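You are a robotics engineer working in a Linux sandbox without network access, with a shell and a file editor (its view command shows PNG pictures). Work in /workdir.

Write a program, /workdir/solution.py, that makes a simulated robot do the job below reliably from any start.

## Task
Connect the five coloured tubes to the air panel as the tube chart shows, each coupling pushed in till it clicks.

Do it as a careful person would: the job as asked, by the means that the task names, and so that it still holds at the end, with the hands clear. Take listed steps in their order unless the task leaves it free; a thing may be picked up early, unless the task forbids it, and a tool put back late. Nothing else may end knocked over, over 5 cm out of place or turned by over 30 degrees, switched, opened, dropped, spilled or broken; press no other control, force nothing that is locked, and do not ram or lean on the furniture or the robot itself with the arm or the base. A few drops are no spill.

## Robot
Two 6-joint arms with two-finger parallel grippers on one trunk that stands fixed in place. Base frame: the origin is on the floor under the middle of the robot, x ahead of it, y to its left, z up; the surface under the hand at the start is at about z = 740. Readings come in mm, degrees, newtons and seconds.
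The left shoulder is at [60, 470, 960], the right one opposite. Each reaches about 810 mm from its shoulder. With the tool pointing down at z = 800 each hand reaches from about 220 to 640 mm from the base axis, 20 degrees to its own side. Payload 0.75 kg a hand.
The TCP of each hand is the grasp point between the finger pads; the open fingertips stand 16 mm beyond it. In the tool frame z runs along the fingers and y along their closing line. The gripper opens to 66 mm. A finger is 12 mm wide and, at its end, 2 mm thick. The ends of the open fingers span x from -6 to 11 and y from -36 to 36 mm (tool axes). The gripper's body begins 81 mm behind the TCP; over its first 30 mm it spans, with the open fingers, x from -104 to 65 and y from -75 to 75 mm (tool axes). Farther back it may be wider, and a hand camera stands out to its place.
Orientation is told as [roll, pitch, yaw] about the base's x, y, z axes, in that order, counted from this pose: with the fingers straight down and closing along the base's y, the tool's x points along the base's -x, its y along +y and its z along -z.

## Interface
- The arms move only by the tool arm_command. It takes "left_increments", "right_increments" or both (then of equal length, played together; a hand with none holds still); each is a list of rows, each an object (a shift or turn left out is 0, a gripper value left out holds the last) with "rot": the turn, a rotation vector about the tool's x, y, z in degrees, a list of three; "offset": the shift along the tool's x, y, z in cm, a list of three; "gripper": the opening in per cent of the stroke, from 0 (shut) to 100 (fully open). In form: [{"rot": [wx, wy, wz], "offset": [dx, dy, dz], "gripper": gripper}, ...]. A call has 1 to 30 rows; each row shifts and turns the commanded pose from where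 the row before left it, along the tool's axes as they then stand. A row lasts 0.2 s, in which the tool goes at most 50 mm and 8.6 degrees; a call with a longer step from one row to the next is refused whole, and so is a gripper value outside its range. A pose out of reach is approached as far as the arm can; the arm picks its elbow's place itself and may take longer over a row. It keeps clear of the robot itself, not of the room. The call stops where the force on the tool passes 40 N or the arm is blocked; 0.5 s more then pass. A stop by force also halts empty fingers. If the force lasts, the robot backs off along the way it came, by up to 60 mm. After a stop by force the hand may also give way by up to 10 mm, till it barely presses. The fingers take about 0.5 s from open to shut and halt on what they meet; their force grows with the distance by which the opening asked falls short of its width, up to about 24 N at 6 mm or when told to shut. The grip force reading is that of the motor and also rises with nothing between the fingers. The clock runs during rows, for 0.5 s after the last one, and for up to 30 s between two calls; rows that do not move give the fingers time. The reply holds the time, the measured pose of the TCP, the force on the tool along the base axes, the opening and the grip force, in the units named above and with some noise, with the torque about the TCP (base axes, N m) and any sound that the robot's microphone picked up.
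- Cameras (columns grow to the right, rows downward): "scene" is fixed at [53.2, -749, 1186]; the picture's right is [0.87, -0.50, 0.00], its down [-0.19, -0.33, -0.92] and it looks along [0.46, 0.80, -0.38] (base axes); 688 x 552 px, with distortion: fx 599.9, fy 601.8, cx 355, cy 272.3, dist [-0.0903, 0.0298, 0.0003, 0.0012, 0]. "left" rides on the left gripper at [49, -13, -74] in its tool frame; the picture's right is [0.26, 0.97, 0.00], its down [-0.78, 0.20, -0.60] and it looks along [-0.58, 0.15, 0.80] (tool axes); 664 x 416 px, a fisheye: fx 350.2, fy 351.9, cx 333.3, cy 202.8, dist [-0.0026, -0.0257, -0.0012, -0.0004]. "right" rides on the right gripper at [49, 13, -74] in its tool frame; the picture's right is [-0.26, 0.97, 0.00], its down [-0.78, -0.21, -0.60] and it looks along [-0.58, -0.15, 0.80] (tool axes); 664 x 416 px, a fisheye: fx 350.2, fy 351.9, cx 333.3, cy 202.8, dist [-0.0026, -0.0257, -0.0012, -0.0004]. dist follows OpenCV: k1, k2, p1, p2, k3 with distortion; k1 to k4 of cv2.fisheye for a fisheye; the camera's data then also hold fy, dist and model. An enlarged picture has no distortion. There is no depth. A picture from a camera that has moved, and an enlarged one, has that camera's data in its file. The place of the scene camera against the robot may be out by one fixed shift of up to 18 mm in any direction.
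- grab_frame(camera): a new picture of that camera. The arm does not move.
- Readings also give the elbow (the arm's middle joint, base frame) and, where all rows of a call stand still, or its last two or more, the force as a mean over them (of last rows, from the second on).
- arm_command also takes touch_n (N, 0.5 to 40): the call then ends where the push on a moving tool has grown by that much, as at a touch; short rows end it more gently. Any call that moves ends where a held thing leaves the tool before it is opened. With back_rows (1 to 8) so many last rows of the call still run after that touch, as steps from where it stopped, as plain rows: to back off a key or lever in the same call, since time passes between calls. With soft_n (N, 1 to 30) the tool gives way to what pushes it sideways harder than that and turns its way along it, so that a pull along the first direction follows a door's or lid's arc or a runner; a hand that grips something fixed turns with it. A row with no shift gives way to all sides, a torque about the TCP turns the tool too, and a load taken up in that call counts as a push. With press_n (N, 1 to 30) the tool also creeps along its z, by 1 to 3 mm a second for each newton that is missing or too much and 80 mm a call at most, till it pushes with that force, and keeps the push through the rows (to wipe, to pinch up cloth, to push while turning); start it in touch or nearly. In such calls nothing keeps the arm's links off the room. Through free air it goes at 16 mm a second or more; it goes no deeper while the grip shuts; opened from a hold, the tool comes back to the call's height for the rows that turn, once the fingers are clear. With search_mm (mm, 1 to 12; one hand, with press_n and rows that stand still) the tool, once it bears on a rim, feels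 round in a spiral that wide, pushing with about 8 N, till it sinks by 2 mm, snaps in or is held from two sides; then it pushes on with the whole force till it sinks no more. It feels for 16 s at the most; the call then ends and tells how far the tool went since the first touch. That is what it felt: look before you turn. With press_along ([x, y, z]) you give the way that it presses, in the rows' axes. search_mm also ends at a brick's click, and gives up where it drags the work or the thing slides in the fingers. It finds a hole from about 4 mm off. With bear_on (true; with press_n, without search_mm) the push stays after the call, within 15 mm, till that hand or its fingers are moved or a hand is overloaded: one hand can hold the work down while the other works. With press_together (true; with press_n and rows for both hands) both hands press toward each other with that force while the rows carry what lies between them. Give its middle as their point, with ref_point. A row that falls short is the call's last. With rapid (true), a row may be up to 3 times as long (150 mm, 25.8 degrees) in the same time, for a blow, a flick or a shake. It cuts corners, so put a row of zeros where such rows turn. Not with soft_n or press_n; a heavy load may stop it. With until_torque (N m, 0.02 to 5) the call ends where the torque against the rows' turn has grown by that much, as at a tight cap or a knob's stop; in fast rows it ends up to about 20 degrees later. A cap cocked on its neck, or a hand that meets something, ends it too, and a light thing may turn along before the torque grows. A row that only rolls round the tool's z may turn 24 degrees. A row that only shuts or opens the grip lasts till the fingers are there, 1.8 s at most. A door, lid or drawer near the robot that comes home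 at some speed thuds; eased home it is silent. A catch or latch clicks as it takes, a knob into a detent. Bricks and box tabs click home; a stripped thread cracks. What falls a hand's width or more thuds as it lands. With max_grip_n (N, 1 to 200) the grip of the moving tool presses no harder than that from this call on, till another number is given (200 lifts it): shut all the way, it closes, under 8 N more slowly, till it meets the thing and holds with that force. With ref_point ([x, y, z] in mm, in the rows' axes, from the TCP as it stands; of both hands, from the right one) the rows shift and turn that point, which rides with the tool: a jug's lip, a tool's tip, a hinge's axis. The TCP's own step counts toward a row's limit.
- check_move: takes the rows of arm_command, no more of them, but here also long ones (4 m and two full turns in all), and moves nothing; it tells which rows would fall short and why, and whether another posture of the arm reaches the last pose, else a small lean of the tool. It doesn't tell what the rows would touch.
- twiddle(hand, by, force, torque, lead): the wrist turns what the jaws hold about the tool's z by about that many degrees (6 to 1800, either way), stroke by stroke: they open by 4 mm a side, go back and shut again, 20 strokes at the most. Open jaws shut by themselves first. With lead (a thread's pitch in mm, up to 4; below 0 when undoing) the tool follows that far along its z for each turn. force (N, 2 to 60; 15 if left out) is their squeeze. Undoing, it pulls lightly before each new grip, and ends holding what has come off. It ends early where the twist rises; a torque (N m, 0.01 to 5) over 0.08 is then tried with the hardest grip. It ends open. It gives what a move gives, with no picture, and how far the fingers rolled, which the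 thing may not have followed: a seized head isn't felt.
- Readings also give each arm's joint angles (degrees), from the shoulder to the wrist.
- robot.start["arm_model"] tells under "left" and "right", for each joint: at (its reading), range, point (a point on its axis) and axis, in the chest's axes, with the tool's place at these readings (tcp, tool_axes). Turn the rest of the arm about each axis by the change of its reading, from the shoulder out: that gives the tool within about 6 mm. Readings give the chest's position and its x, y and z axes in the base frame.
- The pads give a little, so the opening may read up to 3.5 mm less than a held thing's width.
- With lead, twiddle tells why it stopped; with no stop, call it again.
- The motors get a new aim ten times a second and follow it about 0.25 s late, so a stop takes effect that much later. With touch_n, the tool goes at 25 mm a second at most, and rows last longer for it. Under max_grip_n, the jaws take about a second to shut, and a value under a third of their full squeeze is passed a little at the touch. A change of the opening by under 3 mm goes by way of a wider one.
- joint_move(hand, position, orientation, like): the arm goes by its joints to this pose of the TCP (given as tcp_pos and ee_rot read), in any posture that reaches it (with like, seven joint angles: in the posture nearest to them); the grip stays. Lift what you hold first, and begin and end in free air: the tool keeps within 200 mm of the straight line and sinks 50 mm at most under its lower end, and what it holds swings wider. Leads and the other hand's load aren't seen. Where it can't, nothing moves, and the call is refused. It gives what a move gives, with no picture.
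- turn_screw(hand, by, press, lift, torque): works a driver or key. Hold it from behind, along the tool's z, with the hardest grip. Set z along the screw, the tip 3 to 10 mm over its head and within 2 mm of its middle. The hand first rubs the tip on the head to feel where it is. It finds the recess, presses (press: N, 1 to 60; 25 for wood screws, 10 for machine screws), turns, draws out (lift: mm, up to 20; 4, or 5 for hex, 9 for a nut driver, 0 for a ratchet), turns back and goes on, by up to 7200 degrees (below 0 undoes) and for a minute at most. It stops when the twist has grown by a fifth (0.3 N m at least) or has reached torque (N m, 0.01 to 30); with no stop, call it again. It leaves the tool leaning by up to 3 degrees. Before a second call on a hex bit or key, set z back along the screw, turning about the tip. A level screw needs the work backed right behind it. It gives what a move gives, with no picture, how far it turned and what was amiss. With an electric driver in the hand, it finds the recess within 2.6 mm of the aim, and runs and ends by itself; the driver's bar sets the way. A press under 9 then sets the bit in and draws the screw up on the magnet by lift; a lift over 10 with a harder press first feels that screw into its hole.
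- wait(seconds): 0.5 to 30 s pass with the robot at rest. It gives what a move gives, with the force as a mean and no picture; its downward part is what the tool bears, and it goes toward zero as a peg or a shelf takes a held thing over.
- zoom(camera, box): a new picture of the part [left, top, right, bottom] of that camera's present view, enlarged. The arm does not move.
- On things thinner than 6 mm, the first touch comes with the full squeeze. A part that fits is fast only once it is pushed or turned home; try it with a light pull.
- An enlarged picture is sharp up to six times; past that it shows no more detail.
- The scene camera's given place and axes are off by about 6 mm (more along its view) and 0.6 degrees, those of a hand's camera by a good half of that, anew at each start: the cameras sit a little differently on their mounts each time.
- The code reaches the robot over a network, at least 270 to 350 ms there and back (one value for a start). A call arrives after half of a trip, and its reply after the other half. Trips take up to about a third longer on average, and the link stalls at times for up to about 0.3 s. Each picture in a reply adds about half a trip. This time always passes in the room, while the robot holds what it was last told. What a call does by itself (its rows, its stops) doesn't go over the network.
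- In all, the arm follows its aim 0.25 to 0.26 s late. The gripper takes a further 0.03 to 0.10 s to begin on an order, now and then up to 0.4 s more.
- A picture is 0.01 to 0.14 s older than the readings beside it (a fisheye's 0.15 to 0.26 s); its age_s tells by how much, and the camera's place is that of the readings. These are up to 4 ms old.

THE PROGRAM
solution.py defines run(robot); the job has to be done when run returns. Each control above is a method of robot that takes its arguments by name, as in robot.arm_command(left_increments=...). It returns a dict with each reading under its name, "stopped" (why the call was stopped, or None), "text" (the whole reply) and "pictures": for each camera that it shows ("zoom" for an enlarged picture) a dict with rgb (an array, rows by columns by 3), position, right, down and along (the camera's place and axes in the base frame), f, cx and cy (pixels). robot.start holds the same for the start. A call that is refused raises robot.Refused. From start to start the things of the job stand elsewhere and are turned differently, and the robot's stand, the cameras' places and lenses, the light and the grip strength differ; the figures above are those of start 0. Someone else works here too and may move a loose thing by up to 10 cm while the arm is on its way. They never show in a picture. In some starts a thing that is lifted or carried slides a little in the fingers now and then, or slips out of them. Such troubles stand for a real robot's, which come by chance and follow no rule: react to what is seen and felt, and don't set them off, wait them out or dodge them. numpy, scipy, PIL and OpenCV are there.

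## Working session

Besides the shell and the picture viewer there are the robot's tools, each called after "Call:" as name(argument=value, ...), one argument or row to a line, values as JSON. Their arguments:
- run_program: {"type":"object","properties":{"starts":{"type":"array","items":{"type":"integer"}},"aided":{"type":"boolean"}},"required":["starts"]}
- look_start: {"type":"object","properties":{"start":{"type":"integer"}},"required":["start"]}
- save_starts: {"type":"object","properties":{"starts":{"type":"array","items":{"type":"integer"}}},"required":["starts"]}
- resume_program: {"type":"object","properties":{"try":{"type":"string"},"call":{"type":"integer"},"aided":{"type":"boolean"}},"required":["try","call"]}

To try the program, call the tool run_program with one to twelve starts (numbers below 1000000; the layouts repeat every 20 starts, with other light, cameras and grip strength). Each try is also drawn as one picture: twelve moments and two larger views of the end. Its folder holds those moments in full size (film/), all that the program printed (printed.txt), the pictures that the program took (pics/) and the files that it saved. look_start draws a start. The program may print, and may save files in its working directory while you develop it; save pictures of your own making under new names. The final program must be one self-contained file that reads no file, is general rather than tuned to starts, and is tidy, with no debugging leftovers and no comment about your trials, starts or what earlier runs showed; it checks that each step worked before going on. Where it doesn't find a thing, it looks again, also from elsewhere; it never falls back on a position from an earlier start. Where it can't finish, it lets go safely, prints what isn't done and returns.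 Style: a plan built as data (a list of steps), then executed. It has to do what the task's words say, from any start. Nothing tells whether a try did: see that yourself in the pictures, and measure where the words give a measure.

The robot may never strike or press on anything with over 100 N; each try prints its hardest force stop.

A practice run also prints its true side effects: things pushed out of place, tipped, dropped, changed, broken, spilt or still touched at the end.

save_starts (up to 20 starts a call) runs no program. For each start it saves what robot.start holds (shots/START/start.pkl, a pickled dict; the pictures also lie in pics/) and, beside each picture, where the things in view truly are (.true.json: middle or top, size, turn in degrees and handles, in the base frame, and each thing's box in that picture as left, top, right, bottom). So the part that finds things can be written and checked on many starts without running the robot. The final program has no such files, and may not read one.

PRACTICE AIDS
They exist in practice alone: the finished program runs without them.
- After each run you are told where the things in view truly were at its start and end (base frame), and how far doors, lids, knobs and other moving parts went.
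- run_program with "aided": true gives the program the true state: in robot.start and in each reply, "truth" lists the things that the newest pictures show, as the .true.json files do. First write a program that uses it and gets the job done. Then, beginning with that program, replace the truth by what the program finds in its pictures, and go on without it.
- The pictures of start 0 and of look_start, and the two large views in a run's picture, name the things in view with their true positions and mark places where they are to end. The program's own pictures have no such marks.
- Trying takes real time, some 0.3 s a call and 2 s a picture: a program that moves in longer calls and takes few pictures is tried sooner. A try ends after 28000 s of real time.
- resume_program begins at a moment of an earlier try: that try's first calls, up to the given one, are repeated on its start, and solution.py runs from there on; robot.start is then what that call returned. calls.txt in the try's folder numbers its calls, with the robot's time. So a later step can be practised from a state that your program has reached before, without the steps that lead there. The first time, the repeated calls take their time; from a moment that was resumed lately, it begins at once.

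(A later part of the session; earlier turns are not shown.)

```bash
cd /workdir && cat src/5*.py
```

```text
# ---------------------------------------------------------------- the job

class Job:
    """The steps of the job, with what is known so far about the panel and the tubes."""

    # Views of the panel's end on the arm's own side: how far along it, how high above the ports, distance, lean.
    END_VIEWS = [(170, 105, 170, 35), (120, 110, 190, 35), (230, 100, 190, 30), (260, 60, 200, 30), (60, 90, 210, 35), (180, 130, 150, 35)]
    # Views for calibration: y toward the arm's own side, distance, lean, roll, yaw.
    PANEL_VIEWS = [(90, 200, 10, 0, 0), (200, 110, 5, -15, 10), (150, 125, 30, 5, 30),
                   (60, 100, 28, 22, -5), (10, 170, 20, 5, 30), (170, 150, 15, 15, -30)]
    # Views of the table (panel frame): x, y, height, lean.
    TABLE_VIEWS = [(-215, y, 290, -14) if k % 2 else (-190, y, 290, 0) for k, y in enumerate(range(-420, 421, 140))]
    MORE_VIEWS = ([(-120, y, 180, 8) for y in np.arange(-520, 521, 130)]
                  + [(-260, y, 260, -5) for y in np.arange(-480, 481, 240)])
    PATIENCE = 14

    def __init__(self, robot):
        self.robot = robot
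        self.arms = [Arm(robot, hand) for hand in SIDES]
        self.calibration = self.bench = self.planner = self.holding = None
        self.ends = {colour: [] for colour in CHART}
        self.last_seen = {colour: 0.0 for colour in CHART}
        self.troubles, self.efforts, self.lifted, self.crossed = [], Counter(), Counter(), set()
        self.inspected = False

    def use(self, arm):
        """Get the other arm out of this one's way."""
        for other in self.arms:
            if other is not arm:
                other.park()
        return arm

    def nearer_arm(self, y):
        working = [arm for arm in self.arms if not arm.parked and y * arm.side > -30]
        return self.use(working[0] if working else max(self.arms, key=lambda arm: y * arm.side))

    def open_ports(self, colour):
        return [port for port in ports_of(colour) if not self.bench or port not in self.bench.seated]

    def trouble(self, kind, place):
        """How often that kind of thing has gone wrong at that place."""
        return sum(kind == other and np.linalg.norm((place - where)[:2]) < 15 for other, where in self.troubles)

    # ------------------------------------------------ finding the panel

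    def overviews(self):
        yield Picture(self.robot.start["pictures"]["scene"])
        for arm in self.arms:
            arm.park()
        yield Picture(self.robot.grab_frame(camera="scene")["pictures"]["scene"])
        for x, arm in product((330.0, 250.0, 410.0), self.arms):
            self.use(arm).over(Pose(np.array([x, arm.side * 60, 1050]), tool_axes(5)), CLEAR_Z, STROKE)
            yield arm.look()

    def view_panel(self, arm, panel, across, above, distance, lean, roll=0, yaw=0):
        """A picture of the panel's front, aimed between the open fingers at a point above the ports."""
        for _ in range(30):
            R = panel.R @ turn(Z * math.radians(-arm.side * yaw)) @ tool_axes(lean, -arm.side * roll)
            tool = Pose(panel.at([0, across, PORT_HEIGHT + above]) + distance * R @ unit(arm.mount.p), R)
            if arm.chain.strain(tool) < np.inf:
                break
            if np.linalg.norm(tool.p - arm.chain.hand * R[:, 2] - arm.chain.shoulder) > 500:
                across += 10 * arm.side
            else:
                lean = max(0, lean - 3)
        self.use(arm).go(tool, opening=STROKE)
        return arm.look()

    def first_fix(self, arm, panel):
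        """An arm's first picture with a fix on the panel. The end of the row, seen twice, tells which port is which."""
        def fix_from(shift):
            picture.pose = start.shifted(shift)
            return fix_on_panel(picture, panel, picture.tool.p + shift, 12, 3, 22)

        shifts, evidence = lattice((0, -25, 25), (0, -PORT_PITCH / 2, PORT_PITCH / 2), [0]) @ panel.R.T, 0
        for across, *view in self.END_VIEWS:
            picture = self.view_panel(arm, panel.shifted(-shifts[0] * [1, 0, 0]), arm.side * across, *view)
            note("cal", picture, panel=tuple(panel), width=arm.width)  # DEV
            start = picture.pose
            fix = max(filter(None, map(fix_from, shifts)), key=lambda fix: fix.rings, default=None)
            dbg("first", arm.hand, fix and (fix.pivot - picture.tool.p, fix[3:]))  # DEV
            if fix and fix.rings > 50 and (len(shifts) > 1 or np.linalg.norm(fix.pivot - picture.tool.p - shifts[0]) < 20):
                picture.pose, shifts = fix.pose, [fix.pivot - picture.tool.p]
                evidence = evidence + miscounts(picture, panel)
                second, best = np.sort(evidence)[-2:]
                fix = best - second > 1.5 and fix_from(shifts[0] + MISCOUNTS[evidence.argmax()] * PORT_PITCH * panel.R[:, 1])
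                dbg("INDEX", MISCOUNTS[evidence.argmax()], best - second, fix and (fix.pivot - picture.tool.p, fix[3:]))  # DEV
                if fix:
                    return picture, fix
        return None, None

    def find_panel(self):
        for overview in self.overviews():
            score, panel = spot_panel(overview)
            dbg("panel", score, panel.p)  # DEV
            if score > 8:
                picture, fix = self.first_fix(self.nearer_arm(panel.p[1]), panel)
                if fix:
                    amiss = (picture.tool.p - fix.pivot) * [1, 1, 0]
                    self.calibration = Calibration(self.arms, panel.shifted(amiss - np.clip(amiss / 2, -8, 8)))
                    return
        raise Setback("the panel was not found")

    def calibrate(self, hand):
        """Learn how far that arm and its camera are from their readings."""
        arm, calibration, good = self.arms[list(SIDES).index(hand)], self.calibration, 0
        picture, fix = self.first_fix(arm, calibration.panel)
        views = self.PANEL_VIEWS + [(y + 40, 140, *angles) for y, _, *angles in self.PANEL_VIEWS]
        for y, *view in views if fix else ():
            if fix and fix.marks > 100:
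                good += calibration.add(arm, picture.q, fix)
                dbg(hand, fix.pivot - picture.tool.p, fix[3:], good)  # DEV
            if good > len(self.PANEL_VIEWS):
                break
            picture = self.view_panel(arm, calibration.panel, np.clip(arm.side * y - calibration.panel.p[1], -190, 190), 0, *view)
            fix = fix_on_panel(picture, calibration.panel, picture.tool.p, *((5, 2, 12) if good else (12, 3, 26)))
        dbg("CAL", hand, good, np.degrees(arm.errors[:8]), arm.errors[8:11], calibration.panel.p, math.degrees(heading(calibration.panel.R[:, 0])))  # DEV
        if good < 3:
            raise Setback(f"the {hand} camera could not make out the panel")

    # ------------------------------------------------ finding the tubes

    def notice(self, picture, colours):
        """Bring what is known of these tubes' loose ends up to date with the picture."""
        around = lattice((-25, 0, 25), (-25, 0, 25), [0])

        def in_view(end):
            points = end.place + around
            return in_plain_view(picture, points).all() and np.isfinite(sample(picture.colours["dark"], picture.project(points))).all()

        def is_seated(end, colour):
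            sight = unit(end.place - picture.pose.p)
            places = [self.bench.at_port(port).at(-X * back) for port in self.bench.seated & set(ports_of(colour)) for back in (0, 15, 30)]
            return any(np.linalg.norm(np.cross(place - end.place, sight)) < 9 for place in places)

        for colour in colours:
            found = [end for end in spot_couplings(picture, colour, self.bench.panel) if end.score > 0.5 and not is_seated(end, colour)]
            self.ends[colour] = distinct(found + [end for end in self.ends[colour] if end.score > 0.8 or not in_view(end)])
            dbg_ends(self, colour, found)  # DEV
        note("notice", picture, colours=list(colours), ends={c: [tuple(e) for e in self.ends[c]] for c in colours}, panel=tuple(self.bench.panel))  # DEV

    def view_table(self, view, colours):
        *place, lean = view
        target = self.bench.panel @ Pose(np.array(place, float), tool_axes(lean))
        arm = self.nearer_arm(target.p[1])
        arm.over(target, CLEAR_Z, STROKE)
        picture = arm.look()
        self.notice(picture, colours)
        self.crossed |= crossings(picture, self.bench.panel)
        if arm.side * place[1] > 380 and place[2] > 250:
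            self.bench.room[arm.side] = bare_stretch(picture, self.bench.panel, arm.side) or self.bench.room[arm.side]
            dbg("  room", self.bench.room)  # DEV

    def survey(self):
        """A first look over the whole table."""
        self.bench = Bench(self.arms, self.calibration.panel)
        self.planner = Planner(self.bench)
        for view in self.TABLE_VIEWS:
            self.view_table(view, CHART)
        for colour, ends in self.ends.items():
            self.last_seen[colour] = float(np.mean([self.bench.panel.local(end.place)[1] for end in ends[:2]] or 0))

    def find(self, colour, colours):
        """How the tube lies: it is looked for where it was last seen, then farther afield. None if it is not found."""
        wanted, y = len(self.open_ports(colour)), self.last_seen[colour]
        views = [(-185, y, 260, 0)] + sorted(self.TABLE_VIEWS + self.MORE_VIEWS, key=lambda view: abs(view[1] - y))
        for number, view in enumerate(views + [None]):
            ends = [end for end in self.ends[colour] if self.trouble("sight", end.place) + self.trouble("tug", end.place) < 3]
            ends = [end for end in ends if np.linalg.norm(end.place - ends[0].place) < 270][:wanted]
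            if (len(ends) == wanted and ends[-1].score > (0.72 if number < 3 else 0.5)) or (ends and number >= 6) or not view:
                break
            self.view_table(view, colours)
        if not ends:
            print(f"{colour} tube: no loose end was found")
            self.efforts[colour] += self.PATIENCE // 3
            return None
        left = np.cross(Z, sum(end.axis for end in ends))
        ends.sort(key=lambda end: -(end.place - 60 * end.axis) @ left)
        doubts = [self.trouble("grasp", end.place) + self.trouble("sight", end.place) + max(0, 0.85 - end.score) for end in ends]
        lies_on = [lower for upper, lower in self.crossed if upper == colour]
        lie = Lie([self.bench.panel.inverse() @ along(end.place, end.axis) for end in ends], doubts, lies_on)
        if lie.closed:
            # Hooked ends only part when the upper one is lifted, so the two take turns.
            lie.doubts = [doubt + 3 * self.lifted[colour, mate] for doubt, mate in zip(doubts, (-1, 1))]
        self.last_seen[colour] = float(np.mean([end.p[1] for end in lie.ends]))
        return lie

    # ------------------------------------------------ working through the tubes

    def next_steps(self, colours):
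        """A plan from how the tubes lie now; one that is plugged in at one end comes first."""
        for colour in colours:
            lie = len(self.open_ports(colour)) == 1 and self.find(colour, [colour])
            if lie:
                return self.planner.finish(colour, lie)
        side = next((arm.side for arm in self.arms if not arm.parked), 1)
        loose = sorted((colour for colour in colours if len(self.open_ports(colour)) == 2), key=lambda colour: -side * self.last_seen[colour])
        lies = {colour: self.find(colour, loose) for colour in loose}
        steps = self.planner.plan({colour: lie for colour, lie in lies.items() if lie})
        dbg("PLAN", [f"{a[:3]}/{b[:3]}" for a, b in self.crossed if a in loose and b in loose], " ".join(f"{s.colour[:3]}{s.arm.hand[0].upper()}" + (f"{s.port}" if s.port is not None else f"@{s.spot:.0f}") + {0: "", 1: "<", -1: ">"}[s.mate] for s in steps))  # DEV
        if not steps:
            self.efforts.update({colour: 4 for colour in lies if lies[colour]})
        return steps

    def connect_tubes(self):
        """Carry out the first step of a fresh plan, again and again, as each may disturb other tubes."""
        while colours := [colour for colour in CHART if self.open_ports(colour) and self.efforts[colour] < self.PATIENCE]:
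            steps = []
            try:
                steps = self.next_steps(colours)
                for step in steps[:1]:
                    self.efforts[step.colour] += 1
                    self.perform(step)
            except (Setback, ValueError) as setback:
                print(f"{steps[0].colour} tube: {setback}" if steps else setback)
                dbg("SETBACK", setback, "" if isinstance(setback, Setback) else traceback.format_exc())  # DEV
                if not steps:
                    self.efforts.update(colours)
                self.let_go()
            self.ends = {colour: [] for colour in CHART}

    def perform(self, step):
        dbg("MOVE", step.colour, step.arm.hand, self.bench.panel.local(step.end.p), round(math.degrees(heading(step.end.R[:, 0]))), "port", step.port, "spot", step.spot, "mate", step.mate)  # DEV
        if step.port is None and abs(step.spot) > 380:
            self.view_table((-190, step.spot, 290, 0), [])
            if not self.planner.has_room(step.spot, int(step.mate > 0)):
                raise Setback("there is no room to lay it aside")
        self.use(step.arm)
        self.inspected = False
        if self.trouble("grasp", step.end.p) + self.trouble("sight", step.end.p) // 2 > self.trouble("tug", step.end.p):
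            self.tug(step)
        elif step.port is None:
            self.lay_aside(step)
        else:
            self.plug(step)

    # ------------------------------------------------ picking up and laying down

    def grasps(self, step, frame, offsets=(0,)):
        """The grasps of the coupling at the frame that suit the step: (cost, pose)."""
        bench, arm, grasps = self.bench, step.arm, []
        leans = {lean: ((lean - 20) / 20) ** 2 for lean in bench.LOOSE_LEANS} if step.port is None else bench.plugging(arm, step.port, bench.seated)
        for (lean, onward), offset in product(leans.items(), offsets):
            cost, tool = bench.grasp(arm, frame, lean, bench.seated, bench.GRIP_AT + offset)
            grasps.append((cost + onward + abs(offset) / 5, tool))
        if cheapest(grasps)[0] == np.inf and step.port is None:
            grasps = bench.loose_grasps(arm, frame, bench.seated)
        if cheapest(grasps)[0] == np.inf:
            self.troubles.append(("grasp", step.end.p))
            raise Setback("the hand has no room at the coupling")
        return [grasp for grasp in grasps if grasp[0] < np.inf]

    def examine(self, step):
        """Look at the coupling from two sides. Gives its pose and the pictures."""
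        colour, arm, frame = step.colour, step.arm, step.end
        tool = cheapest(self.grasps(step, frame))[1]
        aside = 60 * np.sign(tool.local(arm.chain.shoulder)[1])
        arm.over(Pose(tool.at([8, aside, -120]), tool.R), CLEAR_Z - 20, STROKE)
        first = arm.look(frame.p, 190)
        self.ends[colour] = []
        self.notice(first, [colour])
        end = cheapest((np.linalg.norm(end.place - frame.p) - 40 * end.score, end) for end in self.ends[colour]
                       if np.linalg.norm(end.place - frame.p) < 42 and end.axis @ frame.R[:, 0] > 0.7)[1]
        if end:
            tool = cheapest(self.grasps(step, along(end.place, end.axis)))[1]
            rise = max(0.0, frame.p[2] - end.place[2], 0.7 * np.linalg.norm(frame.p - end.place) - 5)
            arm.go(Pose(tool.at([22, 0, -68 - rise]), tool.R))
            second = arm.look(end.place, 120)
            frame, share = triangulate(first, second, colour, end)
            score = min(match(picture, colour, frame) for picture in (first, second))
            note("examine", second, colour=colour, frame=tuple(frame), end=tuple(end), panel=tuple(self.bench.panel))  # DEV
            dbg("  examined", self.bench.panel.local(frame.p), "err", *dbg_err(self, colour, frame), "share", share, "score", score)  # DEV
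            if share > 0.4 and score > 0.45:
                return along(frame.p, frame.R[:, 0]), (first, second)
        self.troubles.append(("sight", step.end.p))
        raise Setback("the coupling is not where it seemed to be")

    def close_on(self, arm, tool, narrowest, widest):
        """Go down to the pose and shut the fingers; they must then hold something of that width."""
        down = tool.R[:, 2]
        arm.go(tool.shifted(-48 * down), opening=NARROW)
        arm.go(tool.shifted(-19 * down), step=10)
        arm.go(tool, step=6)
        short = (tool.p - arm.pose.p) @ down
        dbg("  down", tool.local(arm.pose.p), arm.force)  # DEV
        push = -arm.force @ down
        if short > 1.5 or push > 9:
            arm.nudge(np.r_[-max(short - 1, 0.4 * (push - 7)) * down, 0, 0, 0])
            dbg("  eased", tool.local(arm.pose.p), arm.force)  # DEV
        arm.grip(0)
        dbg("  width", arm.width, "squeeze", arm.squeeze)  # DEV
        if not narrowest < arm.width < widest:
            raise Setback("the fingers did not close on the right thing")

    def pick(self, step):
        """Grip the step's coupling by its body. Gives its pose in the fingers."""
        frame, pictures = self.examine(step)
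        own = [(frame.at(X * s), 10 if abs(s + 1) < 14 else 6) for s in np.arange(-46, 12, 2.0)]
        views = [(picture, clutter(picture, step.colour, own)) for picture in pictures]
        grasps = [(cost, crowding(views, tool, NARROW), tool) for cost, tool in self.grasps(step, frame, (0, -4, 3))]
        crowd, tool = min(grasps, key=lambda grasp: grasp[0] + grasp[1] / 100)[1:]
        dbg("  crowd", crowd, "of", round(min(g[1] for g in grasps)), round(max(g[1] for g in grasps)))  # DEV
        failed = self.trouble("grasp", step.end.p)
        self.troubles.append(("grasp", step.end.p))
        if crowd > 400 * (1 + failed):
            raise Setback("another tube is in the fingers' way")
        self.close_on(step.arm, tool, 12.5, 17.5)
        self.troubles.pop()
        self.crossed = {pair for pair in self.crossed if step.colour not in pair}
        self.holding, pose = step, step.arm.pose
        return in_fingers(pose.local(frame.p), frame.R[:, 0] @ pose.R)

    def carry(self, step, target):
        """Bring the hand to the target. A tube with both ends loose is lifted clear of all the others."""
        arm, panel = step.arm, self.bench.panel
        arm.back_off(45)
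        if step.mate:
            x, y, _ = panel.local(arm.pose.p)
            arm.go(Pose(panel.at([np.clip(x, -110, -60), y, 0]), arm.pose.R).at_height(HANGING_Z))
            beside = target.shifted(step.mate * (0 if step.port is None else LEAD) * self.bench.left)
            arm.go(beside.at_height(HANGING_Z), beside.at_height(STANDING_Z), target, step=15)
        else:
            arm.over(target, TETHERED_Z if np.linalg.norm(target.p - arm.pose.p) < 130 else CLEAR_Z)
        if arm.width < 12:
            raise Setback("the coupling slipped out of the fingers")
        self.last_seen[step.colour] = float(panel.local(target.p)[1] + step.mate * (U_WIDTH / 2 if step.port is None else LANDING))

    def release(self, arm):
        self.holding = None
        arm.grip(NARROW + 2)
        arm.back_off(55)

    def let_go(self):
        """Lay down whatever is held, and lift the hands off the table."""
        for _, arm in product(range(2), self.arms):
            try:
                if self.holding and self.holding.arm is arm:
                    x, y, z = self.bench.panel.local(arm.pose.p)
                    self.last_seen[self.holding.colour] = float(y + self.holding.mate * U_WIDTH / 2)
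                    for height in (z, 24) if arm.width > 2 else ():
                        arm.go(Pose(self.bench.panel.at([min(x, -80), y, height]), arm.pose.R), step=12)
                if arm.width < NARROW + 5 or arm.pose.p[2] < TETHERED_Z - 15:
                    self.release(arm)
                    arm.grip(STROKE)
            except Setback:
                self.holding = None

    def lay_aside(self, step):
        arm, held = step.arm, self.pick(step)
        self.lifted[step.colour, step.mate] += 1
        spot = self.bench.panel @ along([Planner.SPOT_X, step.spot - step.mate * U_WIDTH / 2, BODY_RADIUS + 2], X)
        target = self.bench.hold(arm, spot, held, self.bench.seated)[1] @ held.inverse()
        if target.R[0, 0] > 0:
            target = (spot @ Pose(np.zeros(3), turn(Z * math.pi))) @ held.inverse()
        self.carry(step, target.shifted(12 * Z))
        arm.go(target, step=6)
        self.release(arm)

    def tug(self, step):
        """Draw a hemmed-in coupling out by its tube. The fingers stay outside the arches."""
        colour, arm, end = step[:3]
        self.troubles.append(("tug", end.p))
        arm.over(Pose(end.at(-90 * X) - 20 * X, DOWN).at_height(900), CLEAR_Z, STROKE)
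        picture = arm.look()
        path = trace_tube(picture, colour, end)
        views = [(picture, clutter(picture, colour, [(point, 6.5) for point in path]))]
        on_tube = np.nan_to_num(sample(picture.colours[colour], picture.project(path)))
        choices = []
        for k in range(6, len(path) - 2, 2):
            pulling, way = self.planner.pull(colour, arm, end.p, path[k], 5 * k)
            if on_tube[k - 1:k + 2].min() > 0.5 and pulling < np.inf:
                cost, tool = cheapest(self.bench.loose_grasps(arm, along(path[k], unit(path[k - 2] - path[k + 2])), self.bench.seated))
                choices.append((cost + pulling + crowding(views, tool, NARROW) / 150 + abs(k - 10) / 8, (tool, way)))
        cost, choice = cheapest(choices)
        note("tug", picture, colour=colour, path=path, tool=choice and tuple(choice[0]), way=choice and choice[1])  # DEV
        dbg("TUG", cost, choice and (self.bench.panel.local(choice[0].p), choice[1]))  # DEV
        if cost == np.inf:
            raise Setback("the tube offers no hold")
        tool, way = choice
        arm.over(tool.shifted(-60 * tool.R[:, 2]), TETHERED_Z)
        self.close_on(arm, tool.shifted(-Z), 1.5, 9)
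        arm.go(*(tool.shifted(by) for by in (12 * Z, 12 * Z + way, 6 * Z + way)), step=12)
        self.release(arm)

    # ------------------------------------------------ plugging in

    def plug(self, step):
        """Take the coupling to its port and push it in till it clicks."""
        held = self.pick(step)
        seat = self.bench.hold(step.arm, self.bench.at_port(step.port), held, self.bench.seated)[1]
        self.carry(step, seat.shifted(-STANDOFF * self.bench.inward) @ held.inverse())
        plugging = self.insert(step, held, seat)
        self.plugged(step, plugging)
        if not plugging.clicked:
            self.secure(step.port, None, doubtful=True)

    def insert(self, step, held, seat):
        for side, up in ((0, 0), (0, 0), (0, 1.3), (0, -1.3), (1.3, 0), (-1.3, 0)):
            held, seat = self.line_up(step, held, seat)
            plugging = Plugging(step.arm, held, seat.shifted(self.bench.panel.R @ [0, side, up]))
            if plugging.push(plugging.approach()):
                return plugging
        raise Setback(f"the coupling would not go into {PORTS[step.port]}")

    def plugged(self, step, plugging):
        self.bench.seated |= {step.port}
        self.release(step.arm)
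        print(f"{step.colour} tube: {'clicked into' if plugging.clicked else 'holds without a click in'} {PORTS[step.port]}")

    def line_up(self, step, held, seat):
        """Hold the coupling before its port and measure both in one picture. Gives held and the seat anew."""
        arm, bench, mouth = step.arm, self.bench, self.bench.panel.at(port_place(step.port))
        for _ in range(3):
            arm.go(seat.shifted(-(SEATED + 22) * bench.inward) @ held.inverse(), step=10)
            picture = arm.look((arm.pose @ held).at(X * 8), 90)
            before, (held, share) = held, find_held(picture, step.colour, held)
            note("held", picture, colour=step.colour, held=tuple(before), new=tuple(held), panel=tuple(bench.panel), port=step.port)  # DEV
            dbg("  held", held.p, "moved", held.p - before.p, math.degrees(before.angle_to(held)), "err", *dbg_err(self, step.colour, picture.tool @ held), "share", share)  # DEV
            if share < 0.4:
                raise Setback("the coupling is not seen in the fingers")
            fix = fix_on_panel(picture, bench.panel, mouth, 1.5, 0.3)
            shift = mouth - fix.pivot if fix and fix.rings >= 12 else np.zeros(3)
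            cost, seat = bench.hold(arm, bench.at_port(step.port), held, bench.seated)
            dbg("  port", shift, fix and fix[3:], "cost", cost)  # DEV
            if cost == np.inf:
                raise Setback("the coupling has slid too far in the fingers")
            seat = seat.shifted(shift)
            if arm.pose.angle_to(seat @ held.inverse()) < 0.1 and np.linalg.norm(held.p - before.p) < 5:
                break
        return held, seat

    # ------------------------------------------------ the end

    def gaps(self, ports, lean):
        """How far the couplings stand out of these neighbouring ports; None for one that is not seen."""
        panel = self.bench.panel
        mouth = panel.at(np.mean([port_place(port) for port in ports], axis=0))
        arm, R = self.nearer_arm(mouth[1]), panel.R @ tool_axes(lean)
        arm.over(Pose(mouth - 12 * self.bench.inward + 75 * R @ unit(arm.mount.p), R), TETHERED_Z + 20, STROKE)
        picture, gaps = arm.look(mouth, 150), {}
        fix = fix_on_panel(picture, panel, mouth, 2, 0.5)
        picture.pose = fix.pose if fix else picture.pose
        for port in ports:
            colour, home = colour_of(port), self.bench.at_port(port)
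            guess = max((home.shifted(-out * self.bench.inward) for out in range(13)), key=lambda pose: match(picture, colour, pose))
            pose, share = refine_coupling([picture], colour, guess, guess, (3, 0.7, 0.2, 0.03, 0.05))
            gaps[port] = -home.local(pose.p)[0] if share > 0.3 and match(picture, colour, pose) > 0.4 else None
            dbg("GAP", port, colour, -home.local(pose.p)[0], "share", share, "match", match(picture, colour, pose), "fix", fix and (mouth - fix.pivot, fix[3:]), "err", *dbg_err(self, colour, pose))  # DEV
        note("gaps", picture, ports=ports, gaps=gaps, panel=tuple(panel))  # DEV
        return gaps

    def inspect(self):
        """Look at every coupling in its port."""
        if self.inspected:
            return
        self.inspected, side = True, next((arm.side for arm in self.arms if not arm.parked), 1)
        for first in range(0, len(PORTS), 2)[::side]:
            for port, gap in self.gaps([first, first + 1], 0).items():
                if port in self.bench.seated:
                    self.secure(port, gap)

    def secure(self, port, gap, doubtful=False):
        """A coupling that stands out of its port, or is doubtful, is gripped anew and pushed home; an empty port is open again."""
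        for lean in (10, -8):
            if gap is None or gap > 1.5:
                gap = self.gaps([port], lean)[port]
        if doubtful or gap is None or gap > 1.5:
            self.bench.seated -= {port}
            self.last_seen[colour_of(port)] = port_place(port)[1]
            print(f"{colour_of(port)} tube: may be loose in {PORTS[port]}")
            if gap is not None:
                self.reseat(port, gap)

    def reseat(self, port, gap):
        bench = self.bench
        _, (arm, lean) = cheapest((cost, (arm, lean)) for arm in self.arms for lean, cost in bench.plugging(arm, port, bench.seated).items())
        held = bench.nominal(lean)
        seat = bench.hold(arm, bench.at_port(port), held, bench.seated)[1]
        step, plugging = Step(colour_of(port), arm, seat, port, None, 0), Plugging(arm, held, seat)
        self.inspected = False
        try:
            tool = plugging.tool_at(SEATED - gap)
            self.use(arm).over(tool.shifted(-60 * tool.R[:, 2]), TETHERED_Z + 20)
            self.close_on(arm, tool, 12.5, 17.5)
            self.holding = step
            self.plugged(step, plugging if plugging.push(plugging.resistance) else self.insert(step, held, seat))
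        except Setback as setback:
            print(f"{step.colour} tube: {setback}")
            self.let_go()

    def withdraw(self):
        self.let_go()
        for arm in self.arms:
            arm.park()
        for arm in self.arms:
            arm.go(Pose(np.array([320.0, arm.side * 220, HANGING_Z]), DOWN))


def run(robot):
    robot = Recorder(robot)  # DEV
    job = Job(robot)
    plan = [(job.find_panel,), (job.calibrate, "left"), (job.calibrate, "right"), (job.survey,),
            *[(job.connect_tubes,), (job.inspect,)] * 4, (job.withdraw,)]
    try:
        for step, *arguments in plan:
            step(*arguments)
    except Exception as trouble:
        print(f"Giving up: {trouble}")
        dbg("GIVING UP", traceback.format_exc())  # DEV
        job.let_go()
    finally:  # DEV
        finish(job)  # DEV
    missing = [f"{colour} tube to {PORTS[port]}" for colour in CHART for port in job.open_ports(colour)]
    print("Not done: " + ", ".join(missing) if missing else "All five tubes are connected.")
```

```bash
cd /workdir && cat src/40_arm.py && cat src/45_plan.py
```

```text
# ---------------------------------------------------------------- the arms

class Chain:
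    """An arm's kinematics, from the model that the robot gives."""

    def __init__(self, start, hand):
        model = start["arm_model"][hand]
        chest = Pose(np.array(start["chest position"], float), np.array(start["chest axes"], float).T)
        self.joints = [i for i, axis in enumerate(model["axis"]) if np.linalg.norm(axis) > 0.5]
        self.zero = np.radians(model["at"])[self.joints]
        self.limits = np.radians(model["range"])[self.joints].T
        self.points = chest.at(model["point"])[self.joints]
        self.axes = unit(np.array(model["axis"], float)[self.joints] @ chest.R.T)
        self.tool = chest @ Pose(np.array(model["tcp"], float), Rotation.from_matrix(np.array(model["tool_axes"]).T).as_matrix())
        self.shoulder, elbow, wrist = self.points[[1, 2, 4]]
        self.upper, self.fore, self.hand = np.linalg.norm([elbow - self.shoulder, wrist - elbow, self.tool.p - wrist], axis=1)

    def forward(self, q):
        """The tool's pose and Jacobian."""
        R, t, points, axes = np.eye(3), np.zeros(3), [], []
        for point, axis, angle in zip(self.points, self.axes, q - self.zero):
            points.append(R @ point + t)
            axes.append(R @ axis)
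            R = R @ turn(axis * angle)
            t = points[-1] - R @ point
        tool = Pose(t, R) @ self.tool
        return tool, np.vstack([np.cross(axes, tool.p - np.array(points)).T, np.transpose(axes)])

    def inverse(self, pose, q):
        """The joint angles, near q, that come closest to the pose."""
        lever = np.repeat([1.0, 200.0], 3)
        for _ in range(40):
            tool, J = self.forward(q)
            miss = np.r_[pose.p - tool.p, turn_of(pose.R @ tool.R.T)] * lever
            if np.abs(miss).max() < 0.02:
                break
            J = J * lever[:, None]
            step = np.linalg.solve(J.T @ J + 25 * np.eye(6), J.T @ miss)
            q = np.clip(q + step * min(1, 0.3 / np.abs(step).max()), *self.limits)
        return q

    def within_reach(self, pose):
        """The pose, drawn toward the shoulder on its level if it lies too far out."""
        out = pose.p - self.hand * pose.R[:, 2] - self.shoulder
        longest = math.sqrt(max(0, (self.upper + self.fore - 10) ** 2 - out[2] ** 2))
        return pose.shifted(out * [1, 1, 0] * min(0, longest / math.hypot(*out[:2]) - 1))

    def strain(self, pose):
        """0 for an easy pose, growing as the elbow or the wrist gets straight; infinite out of reach."""
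        wrist = pose.p - self.hand * pose.R[:, 2]
        span = np.linalg.norm(wrist - self.shoulder)
        spare = self.upper + self.fore - span
        if spare < 12 or span < 230:
            return np.inf
        out = (wrist - self.shoulder) / span
        angle = math.acos((self.upper ** 2 + span ** 2 - self.fore ** 2) / (2 * self.upper * span))
        elbow = self.shoulder + self.upper * (out * math.cos(angle) + unit(Z - out * out[2]) * math.sin(angle))
        forearm = unit(wrist - elbow)
        bend = math.degrees(math.acos(min(1, forearm @ pose.R[:, 2])))
        if bend > 118 or np.cross(forearm, pose.R[:, 2]) @ np.cross(Z, out) < 0.17:
            return np.inf
        return float(2 * ramp(spare, 45, 12) ** 2 + 2 * ramp(bend, 30, 10) ** 2)


class Arm:
    """Moves one hand to true poses: it allows for the joints' offsets and for their friction."""

    # Spread of the unknowns: joint offsets, sag of shoulder and elbow, shift and turn of the camera.
    SPREAD = np.r_[np.radians([1, 1, 1, 3, 3, 3, 0.3, 0.3]), 3, 3, 3, np.radians([0.4, 0.4, 0.4])]
    STIFFNESS = np.array([65, 260, 280, 70, 145, 20]) * 1e3

    def __init__(self, robot, hand):
        self.robot, self.hand, self.side = robot, hand, SIDES[hand]
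        self.chain = Chain(robot.start, hand)
        self.mount = self.chain.tool.inverse() @ Picture(robot.start["pictures"][hand]).pose
        self.errors = np.zeros(len(self.SPREAD))
        self.band = np.radians([0.25, 0.8, 0.5, 0.5, 0.4, 0.35])
        self.play = np.zeros(6)
        self.parked = False
        self.take(robot.start)
        self.aim = self.chain.forward(self.q)[0]

    def take(self, reply):
        angles = Rotation.from_euler("xyz", reply[self.hand + "_ee_rot"], degrees=True)
        pose = Pose(np.array(reply[self.hand + "_tcp_pos"], float), angles.as_matrix() @ DOWN)
        self.q = self.chain.inverse(pose, np.radians(reply[self.hand + "_joint angles"])[self.chain.joints])
        self.width = reply[self.hand + "_grip_width"]
        self.force = np.array(reply[self.hand + "_contact_force"], float)
        self.squeeze = reply[self.hand + "_grasp_force"]  # DEV

    def offsets(self, q, errors):
        levers = self.chain.forward(q)[1][2, 1:3] / 300
        return errors[:6] + np.r_[0, errors[6:8] * levers, 0, 0, 0]

    def tool_at(self, q, errors):
        return self.chain.forward(q + self.offsets(q, errors))[0]

    def lens(self, errors):
        """The camera's pose in the tool's frame."""
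        return self.mount.moved(errors[8:], self.mount.p)

    @property
    def pose(self):
        return self.tool_at(self.q, self.errors)

    def command(self, aims, opening=None):
        """One call that leads the commanded pose through these aims. Gives the reply."""
        rows, last = [], self.aim
        for aim in aims:
            parts = math.ceil(max(np.linalg.norm(aim.p - last.p) / 49, last.angle_to(aim) / 0.148, 0.1))
            for part in range(parts):
                goal = last.toward(aim, 1 / (parts - part))
                change, last = last.inverse() @ goal, goal
                rows.append({"offset": (change.p / 10).tolist(), "rot": np.degrees(turn_of(change.R)).tolist()})
        if opening is not None:
            rows[0]["gripper"] = 100 * opening / STROKE
        try:
            reply = self.robot.arm_command(**{self.hand + "_increments": rows[:30]})
        except self.robot.Refused as refusal:
            raise Setback(f"the {self.hand} arm would not move: {refusal}") from refusal
        self.take(reply)
        self.aim, self.parked = last, False
        if reply["stopped"]:
            self.play, self.aim = np.zeros(6), self.chain.forward(self.q)[0]
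        return reply

    def go(self, *targets, step=30.0, opening=None):
        """Move through the targets on straight lines."""
        for target in map(self.chain.within_reach, targets):
            start = self.pose
            parts = math.ceil(max(np.linalg.norm(target.p - start.p) / step, start.angle_to(target) / 0.085, 0.1))
            poses = [start.toward(target, (k + 1) / parts) for k in range(parts)]
            for first in range(0, parts, 26):
                self.follow(poses[first:first + 26], opening)

    def follow(self, poses, opening):
        """One call through these poses. A joint is led by its friction band, the way that it moves."""
        first, q, stuck, play, aims = self.q, self.q, self.q, self.play, []
        for pose in poses:
            offsets = self.offsets(q, self.errors)
            q = self.chain.inverse(pose, q + offsets) - offsets
            moves = np.abs(q - stuck) > np.radians(0.06)
            play, stuck = np.where(moves, np.sign(q - stuck), play), np.where(moves, q, stuck)
            aims.append(self.chain.forward(q + play * self.band)[0])
        self.aim = self.chain.forward(first + self.play * self.band)[0]
        if stopped := self.command(aims, opening)["stopped"]:
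            raise Setback(f"the {self.hand} arm {stopped}")
        turned = (self.play * play < -0.9) & (np.abs(q - first) > np.radians(2)) & (np.abs(q - self.q) < np.radians(1))
        self.band = np.clip(self.band + 0.2 * turned * play * (q - self.q), np.radians(0.1), np.radians(1.3))
        self.play, self.aim = play, self.chain.forward(self.q + play * self.band)[0]

    def nudge(self, twist):
        """Shift and turn the commanded pose, whether or not the hand can follow. Gives what was heard."""
        aim = self.aim.moved(twist, self.aim.p)
        return str(self.command([self.aim.toward(aim, 0.5), aim]).get("heard") or "")

    def relax(self):
        """Take the push of the nudges off."""
        here = self.chain.forward(self.q)[0]
        self.command([self.aim.toward(here, share) for share in (0.25, 0.5, 0.75, 1)])
        self.play = np.zeros(6)

    def give(self, direction):
        """The nudge that makes the soft joints push with one newton in that direction."""
        J = self.chain.forward(self.q)[1]
        return J @ (J[:3].T @ direction / self.STIFFNESS)

    def grip(self, opening):
        self.command([self.aim], opening)

    def over(self, target, height, opening=None):
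        """Move to the target, crossing at that height or above."""
        stages = [pose.at_height(height) for pose in (self.pose, target) if pose.p[2] < height - 5]
        self.go(*stages, target, opening=opening)

    def back_off(self, distance, opening=None):
        """Draw the hand back along its fingers."""
        self.go(self.pose.shifted(-distance * self.pose.R[:, 2]), step=12, opening=opening)

    def park(self):
        if not self.parked:
            self.over(Pose(np.array([330.0, self.side * 440, 1020]), DOWN), CLEAR_Z, STROKE)
            self.parked = True

    def look(self, at=None, span=0.0):
        """A picture from this hand with its camera's true pose; enlarged to span mm round a point, if given."""
        if at is None:
            data = self.robot.grab_frame(camera=self.hand)["pictures"][self.hand]
        else:
            whole = Picture(self.robot.start["pictures"][self.hand])
            whole.pose = self.pose @ self.lens(self.errors)
            half = min(span / 2 * whole.scale(at), whole.size[1] / 2 - 1)
            middle = np.clip(whole.project(at), half, whole.size - 1 - half)
            box = [round(v) for v in (*(middle - half), *(middle + half))]
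            data = self.robot.zoom(camera=self.hand, box=box)["pictures"]["zoom"]
        picture = Picture(data)
        picture.q = self.chain.inverse(picture.pose @ self.mount.inverse(), self.q)
        picture.tool = self.tool_at(picture.q, self.errors)
        picture.pose = picture.tool @ self.lens(self.errors)
        picture.hide_fingers(picture.tool, self.width)
        return picture


class Calibration:
    """The panel's pose and the arms' errors, fitted together to all camera fixes on the panel."""

    SPREAD = np.array([15, 15, 1.5, math.radians(2)])
    SCATTER = np.diag(np.repeat([0.3, math.radians(0.1)], 3) ** 2)

    def __init__(self, arms, panel):
        self.arms, self.first, self.panel, self.fixes = arms, panel, panel, []
        self.x = np.zeros(len(self.SPREAD) + len(arms) * len(Arm.SPREAD))

    def split(self, x):
        panel = self.first.moved(np.r_[x[:3], 0, 0, x[3]], self.first.p)
        return panel, dict(zip(self.arms, np.split(x[4:], len(self.arms))))

    def add(self, arm, q, fix):
        """Fit anew with this fix; one that disagrees with the others is left out. Gives whether it was kept."""
        whiten = np.linalg.cholesky(np.linalg.inv(np.linalg.inv(fix.information) + self.SCATTER)).T
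        self.fixes.append((arm, q, self.panel.inverse() @ fix.pose, fix.pose.local(fix.pivot), whiten))
        spread = np.r_[self.SPREAD, np.tile(Arm.SPREAD, len(self.arms))]
        x, _, misses = fit(self.misses, self.x, spread, softs=(30, 6, 3))
        dbg("   cal", np.sqrt((misses.reshape(-1, 6) ** 2).mean(1)))  # DEV
        if np.sqrt(np.mean(misses[-6:] ** 2)) > 4:
            self.fixes.pop()
            return False
        self.x, (self.panel, errors) = x, self.split(x)
        for each in self.arms:
            each.errors = errors[each]
        return True

    def misses(self, x):
        panel, errors = self.split(x)
        rows = []
        for arm, q, seen, pivot, whiten in self.fixes:
            model, seen = arm.tool_at(q, errors[arm]) @ arm.lens(errors[arm]), panel @ seen
            rows.append(whiten @ np.r_[model.at(pivot) - seen.at(pivot), turn_of(model.R @ seen.R.T)])
        return np.concatenate(rows)


class Plugging:
    """A hand that holds a coupling in line with its port. held: its pose in the fingers; seat: its pose once home."""

    def __init__(self, arm, held, seat):
        self.arm, self.held, self.seat, self.inward = arm, held, seat, seat.R[:, 0]
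        self.clicked = False

    def tool_at(self, depth):
        return self.seat.shifted((depth - SEATED) * self.inward) @ self.held.inverse()

    @property
    def depth(self):
        """How far the nose is in the port, if the coupling has not slid in the fingers."""
        return SEATED + ((self.arm.pose @ self.held).p - self.seat.p) @ self.inward

    @property
    def resistance(self):
        return -self.arm.force @ self.inward

    def approach(self):
        """Bring the nose up to the port. Gives what the joints' friction reads as on the way."""
        self.arm.go(self.tool_at(-13), self.tool_at(-6), step=4)
        friction = self.resistance
        self.arm.go(self.tool_at(-2), step=4)
        return friction

    def push(self, friction):
        """Push along the port's axis, in steps that keep the soft arm on it. True if the coupling then holds."""
        arm = self.arm
        give, load = arm.give(self.inward), 0.0
        for _ in range(30):
            goal = self.tool_at(self.depth)
            amiss = np.r_[goal.p - arm.pose.p, 0.5 * turn_of(goal.R @ arm.pose.R.T)]
            resists = self.depth > 2 or load > 2
            heard = arm.nudge(0.8 * amiss + np.r_[1.2 * self.inward, 0, 0, 0] + 1.2 * resists * give)
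            self.clicked, load = "snap" in heard or "click" in heard, self.resistance - friction
            PUSH.append(f"{self.depth:.1f}/{load:.0f}({(arm.pose.p - self.tool_at(self.depth).p)[1]:.1f},{(arm.pose.p - self.tool_at(self.depth).p)[2]:.1f})")  # DEV
            if self.clicked or load > 22 or self.depth > SEATED + 5 or (load > 7.5 and self.depth < 3.5):
                break
        dbg("  push", self.clicked, " ".join(PUSH)); PUSH.clear()  # DEV
        deep = self.depth > SEATED - 4
        arm.relax()
        if deep and self.withstands([7] if self.clicked else [3.5] * 4):
            return True
        arm.go(self.tool_at(-8), step=3)
        return False

    def withstands(self, pulls):
        """Whether the coupling stays in while the pull grows by these steps (N)."""
        start, give = self.depth, self.arm.give(self.inward)
        for pull in pulls:
            self.arm.nudge(-pull * give)
            if self.depth < start - 2.5:
                break
        holds = self.depth >= start - 2.5
        dbg("  pull", self.depth - start, self.resistance)  # DEV
        self.arm.relax()
        return holds

# ---------------------------------------------------------------- postures and the plan

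class Bench:
    """What stands fixed on the table, and the postures that the hands can take among it."""
< truncated lines 306-314 >
..., 60)
        self.casing = np.vstack([lattice([0], across, np.linspace(8, PANEL_HEIGHT, 6)),
                                 lattice([25], across, [PANEL_HEIGHT]), lattice([50, 75, PANEL_DEPTH], across, [92]),
                                 lattice(np.arange(10, PANEL_DEPTH, 10), across[[0, -1]], np.linspace(8, PANEL_HEIGHT, 6))])

    def at_port(self, port):
        """The pose of a coupling that is seated in the port."""
        return self.panel @ Pose(port_place(port) + X * (SEATED - TIP), np.eye(3))

    def cost(self, arm, tool, opening, seated):
        """How awkward that pose of the hand is; infinite if it is out of reach or would collide."""
        cost = arm.chain.strain(tool)
        if cost == np.inf or tool.R[2, 2] > -0.7 or self.inward @ tool.R[:, 0] > 0.3:
            return np.inf
        hand = self.panel.inverse() @ tool
        hard, soft = intrusion(hand.local(self.casing), opening).max(), -np.inf
        for port in seated:
            depths = intrusion(hand.local(port_place(port) - np.arange(4, 80, 8)[:, None] * X), opening)
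            hard, soft = max(hard, depths[:4].max() + BODY_RADIUS - 2), max(soft, depths[4:].max() + 3)
        return np.inf if hard > 0 else cost + 2 * ramp(hard, -4, 0) + 3 * ramp(soft, 0, 16)

    def grasp(self, arm, frame, lean, seated, at=GRIP_AT):
        """The best pose in which to close on the frame's x axis, with that lean: (cost, pose)."""
        choices = []
        tips = lattice(FINGER[0, 1:3], (-NARROW / 2, NARROW / 2), FINGER[:1, 0])
        for roll in (0, -5, 5, -10, 10):
            R = frame.R @ tool_axes(lean, roll)
            tool = Pose(frame.at(X * at) - R @ PAD, R)
            sunk = max(0, TABLE_Z + 0.7 - tool.at(tips)[:, 2].min())
            tool = tool.shifted(R[:, 2] * sunk / min(R[2, 2], -0.1))
            choices.append((self.cost(arm, tool, NARROW, seated) + (roll / 7) ** 2, tool))
            if choices[0][0] < 0.5:
                break
        return cheapest(choices)

    def loose_grasps(self, arm, frame, seated):
        """Grasps that only serve to move a thing, from either side: (cost, pose)."""
        sides = (frame, frame @ Pose(np.zeros(3), turn(Z * math.pi)))
        grasps = [(self.grasp(arm, side, lean, seated), lean) for side in sides for lean in self.LOOSE_LEANS]
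        return [(cost + ((lean - 20) / 20) ** 2, tool) for (cost, tool), lean in grasps]

    def hold(self, arm, frame, held, seated):
        """The best roll about the coupling's axis for holding it at the frame: (cost, the frame so rolled)."""
        choices = []
        for roll in self.ROLLS:
            rolled = frame @ Pose(np.zeros(3), turn(X * math.radians(roll)))
            tool = rolled @ held.inverse()
            cost = self.cost(arm, tool, 2 * BODY_RADIUS, seated) + arm.chain.strain(tool.shifted(-40 * frame.R[:, 0]))
            choices.append((cost + (roll / 22) ** 2, rolled))
        return cheapest(choices)

    def nominal(self, lean):
        """How a coupling is meant to sit in the fingers."""
        axis = X @ tool_axes(lean)
        return in_fingers(PAD + 2 * Z - self.GRIP_AT * axis, axis)

    def plugging(self, arm, port, seated):
        """The cost of each lean with which that arm can plug into the port."""
        return self.plugging_beside(arm, port, seated & {port - 1, port + 1})

    @cache
    def plugging_beside(self, arm, port, neighbours):
        costs = {lean: self.hold(arm, self.at_port(port), self.nominal(lean), neighbours)[0] for lean in self.LEANS}
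        return {lean: cost + ((lean - 24) / 12) ** 2 for lean, cost in costs.items() if cost < np.inf}


# One move of a coupling: to a port, or else to a spot (y) on the table. mate: the side on which
# the tube's other end comes down, 1 for left and -1 for right; 0 if that end is plugged in.
Step = namedtuple("Step", "colour arm end port spot mate")


class Lie:
    """How a tube lies: its loose couplings from left to right (panel frame), how doubtful each is, the colours it lies on."""

    def __init__(self, ends, doubts=(0, 0), lies_on=()):
        self.ends, self.doubts, self.lies_on = ends, doubts, lies_on
        a, d = ends[0], ends[-1]
        b, c = (end.at(X * (0.32 * np.linalg.norm(a.p - d.p) - 240)) for end in (a, d))
        t = np.linspace(0, 1, 60)[:, None]
        self.points = (1 - t) ** 3 * a.p + 3 * t * (1 - t) * ((1 - t) * b + t * c) + t ** 3 * d.p
        self.span = (self.points[:, 1].min(), self.points[:, 1].max())
        self.closed = len(ends) == 2 and np.linalg.norm(a.p - d.p) < U_WIDTH / 2

    def distance(self, place):
        """How far the place is from the tube, as seen from above."""
        return np.linalg.norm((self.points - place)[:, :2], axis=1).min()

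    def fences(self, place, margin):
        """Whether the tube bars the way from that place out from the panel."""
        return np.any((self.points[:, 0] < place[0] + margin) & (np.abs(self.points[:, 1] - place[1]) < margin))


class Planner:
    """Finds the cheapest list of steps; one pick costs 1.

    A connected tube arches over the table, and a hand that reaches under it may tear it out.
    So loose tubes are laid aside first where need be, and a free end comes down only where no
    arch is above it: if need be on the far side of the first port, to be carried across.
    Of two tubes that cross, the upper is taken first. One whose ends meet is first laid open,
    as they may be hooked together."""

    SPOT_X, SPOTS = -95.0, np.arange(-520.0, 521, 20)
    # The stretch that a tube sweeps as it is laid down, from its middle: on the hand's side and the other.
    SWEEP = (65.0, 105.0)

    def __init__(self, bench):
        self.bench = bench
        self.laid = [Lie([along([self.SPOT_X, y + side * U_WIDTH / 2, BODY_RADIUS], X) for side in (1, -1)]) for y in self.SPOTS]
        self.connected = {colour: Lie([bench.panel.inverse() @ bench.at_port(port) for port in ports_of(colour)]) for colour in CHART}

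    @cache
    def landing(self, port, mate):
        """How the free end comes to lie when the other is plugged into the port."""
        return Lie([along([-85, port_place(port)[1] + mate * LANDING, BODY_RADIUS], level(mate * math.radians(40)))])

    @cache
    def grasping(self, arm, lie, side):
        return {lean: self.bench.grasp(arm, self.bench.panel @ lie.ends[side], lean, ())[0] for lean in Bench.LEANS}

    @cache
    def moving(self, arm, lie, side):
        return cheapest(self.bench.loose_grasps(arm, self.bench.panel @ lie.ends[side], ()))[0] / 6

    @cache
    def lowering(self, arm, port):
        return arm.chain.strain(Pose(self.bench.at_port(port).at(-STANDOFF * X), self.bench.panel.R @ tool_axes(24)).at_height(STANDING_Z))

    @cache
    def plugging(self, lie, side, port, seated):
        """The cost of the better arm's postures from that end to the port, and that arm."""
        return cheapest(((cost + self.grasping(arm, lie, side)[lean] + (self.lowering(arm, port) if len(lie.ends) == 2 else 0)) / 6, arm)
                        for arm in self.bench.arms for lean, cost in self.bench.plugging(arm, port, seated).items())

    def arches(self, seated):
        return [arch for colour, arch in self.connected.items() if seated.issuperset(ports_of(colour))]

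    @cache
    def covered(self, lie, side, seated):
        """Whether that end lies within an arch, from 0 to 1."""
        x, y, _ = lie.ends[side].p
        return max((ramp(max(arch.span[0] - y, y - arch.span[1]), 50, 25) for arch in self.arches(seated)), default=0) * ramp(x, -200, -180)

    @cache
    def hemmed(self, lie, side, seated):
        """Whether an arch passes right over that end, from 0 to 1."""
        return max((ramp(arch.distance(lie.ends[side].p), 48, 25) for arch in self.arches(seated)), default=0)

    @cache
    def crowded(self, lie, side, other):
        return ramp(other.distance(lie.ends[side].p), 34, 14)

    def swept(self, spots, side):
        return spots - self.SWEEP[1 - side], spots + self.SWEEP[side]

    def has_room(self, spots, side):
        low, high = self.swept(spots, side)
        return (low > 55 - self.bench.room[-1]) & (high < self.bench.room[1] - 55)

    @cache
    def overlap(self, side, span):
        low, high = self.swept(self.SPOTS, side)
        return ramp(np.maximum(span[0] - high, low - span[1]), 10, -45)

    @cache
    def laying(self, arm, side, seated):
        """The cost of each spot for that arm, but for the loose tubes."""
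        reach = np.array([min(self.grasping(arm, lie, side).values()) for lie in self.laid])
        return reach / 6 + sum(5 * self.overlap(side, arch.span) for arch in self.arches(seated))

    @cache
    def picking(self, lie, side, seated):
        above = 2.5 * self.covered(lie, side, seated) + 2 * self.hemmed(lie, side, seated) + 0.2 * self.covered(lie, side - 1, seated)
        return 1 + lie.doubts[side] + above

    @cache
    def connections(self, colour, lie, seated):
        """The ways to connect the tube from where it lies, were no other in the way: (cost, side, free end's y, steps)."""
        ways = []
        for side, (first, second) in product((0, 1), permutations(ports_of(colour))) if len(lie.ends) == 2 else ():
            mate = 2 * side - 1
            free, across = self.landing(first, mate), mate * (second - first) > 0
            there, arm = self.plugging(lie, side, first, seated)
            onward, taker = self.plugging(free, 0, second, seated | {first})
            above = 6 * self.hemmed(free, 0, seated) + 0.2 * self.covered(free, 0, seated)
            cost = self.picking(lie, side, seated) + there + onward + above + 1.2 * across + 4 * lie.closed
            if cost < np.inf:
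                ways.append((cost, side, free.ends[0].p[1], [Step(colour, arm, self.bench.panel @ lie.ends[side], first, None, mate),
                                                             Step(colour, taker, self.bench.panel @ free.ends[0], second, None, 0)]))
        return ways

    @cache
    def from_spots(self, colour, seated):
        return np.array([cheapest(self.connections(colour, lie, seated))[0] for lie in self.laid])

    @cache
    def outlook(self, colour, lie, seated):
        """The least that the tube can still cost."""
        moved = min(self.picking(lie, side, seated) for side in range(len(lie.ends))) + self.from_spots(colour, seated).min()
        return min(cheapest(self.connections(colour, lie, seated))[0], moved, 12)

    def options(self, colour, lies, seated):
        """What can be done with that tube next: (cost, steps, how it then lies or None once it is connected)."""
        lie, others = lies[colour], [other for name, other in lies.items() if name != colour]
        buried = 2.5 * sum(colour in other.lies_on for other in others) * (lie not in self.laid)
        crowded = [buried + 0.4 * sum(self.crowded(lie, side, other) for other in others) for side in range(len(lie.ends))]
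        for cost, side, y, steps in self.connections(colour, lie, seated):
            in_the_way = sum(ramp(max(other.span[0] - y, y - other.span[1]), 45, 15) for other in others)
            yield cost + crowded[side] + 1.3 * in_the_way, steps, None
        moves, costs = list(product(range(len(lie.ends)), self.bench.arms)), []
        for side, arm in moves:
            spots = self.laying(arm, side, seated) + sum(1.2 * self.overlap(side, other.span) for other in others)
            spots = np.where(self.has_room(self.SPOTS, side) & (spots < 2), spots, np.inf)
            costs.append(self.picking(lie, side, seated) + crowded[side] + self.moving(arm, lie, side) + spots)
        costs = np.array(costs)
        worth = costs.min(0) + self.from_spots(colour, seated) - np.abs(self.SPOTS) / 5000
        for stretch in np.array_split(np.arange(len(self.SPOTS)), 7):
            k = stretch[worth[stretch].argmin()]
            if worth[k] < np.inf:
                side, arm = moves[costs[:, k].argmin()]
                step = Step(colour, arm, self.bench.panel @ lie.ends[side], None, self.SPOTS[k], 2 * side - 1)
                yield costs[:, k].min(), [step], self.laid[k]

    def plan(self, lies):
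        """The steps that connect these wholly loose tubes, or as many of them as can be (A* search)."""
        ticket, seen, best = count(), set(), (len(lies), [])
        queue = [(0.0, next(ticket), 0.0, [], lies, self.bench.seated)]
        while queue and best[0] and len(seen) < 6000:
            _, _, cost, steps, left, seated = heapq.heappop(queue)
            if tuple(left.items()) in seen:
                continue
            seen.add(tuple(left.items()))
            if len(left) < best[0]:
                best = (len(left), steps)
                if not left: dbg("    plan", best[0], cost, len(seen))  # DEV
            for colour in left:
                for extra, more, lie in self.options(colour, left, seated):
                    after = {**left, colour: lie} if lie else {name: other for name, other in left.items() if name != colour}
                    taken = seated if lie else seated.union(ports_of(colour))
                    promise = cost + extra + 1.1 * sum(self.outlook(*item, taken) for item in after.items())
                    heapq.heappush(queue, (promise, next(ticket), cost + extra, steps + more, after, taken))
        return best[1]

    def finish(self, colour, lie):
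        """The step that plugs in the loose end of a tube whose other end is seated."""
        port, = set(ports_of(colour)) - self.bench.seated
        end = self.bench.panel @ lie.ends[0]
        arm = self.plugging(lie, 0, port, self.bench.seated)[1]
        return [Step(colour, arm or max(self.bench.arms, key=lambda arm: arm.side * end.p[1]), end, port, None, 0)]

    def pull(self, colour, arm, coupling, hold, length):
        """The best shift for a hand that holds a tube that far from its coupling, to bring this into the open: (cost, shift)."""
        panel, arches, choices = self.bench.panel, self.arches(self.bench.seated), []
        coupling, hold = panel.local([coupling, hold])
        tethers = [port_place(port) - (SEATED + TIP) * X for port in self.bench.seated.intersection(ports_of(colour))]
        for way in (70 * level(angle) for angle in np.radians(range(75, 286, 15))):
            fenced = any(arch.fences(hold + share * way, 14) for arch in arches for share in (0, 0.5, 1))
            taut = any(np.linalg.norm(hold + way - tether) > 0.9 * (TUBE_LENGTH - length) for tether in tethers)
            x, y, _ = hold + way
            if not (fenced or taut) and x > -245 and 110 - self.bench.room[-1] < y < self.bench.room[1] - 110:
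                hemmed = max((ramp(arch.distance(coupling + 0.6 * way), 45, 0) for arch in arches), default=0)
                strain = arm.chain.strain(Pose(panel.at(hold + way), DOWN))
                choices.append((4 * hemmed + strain + ramp(x, -190, -245) - way @ unit(hold - coupling) / 70, panel.R @ way))
        return cheapest(choices)
```

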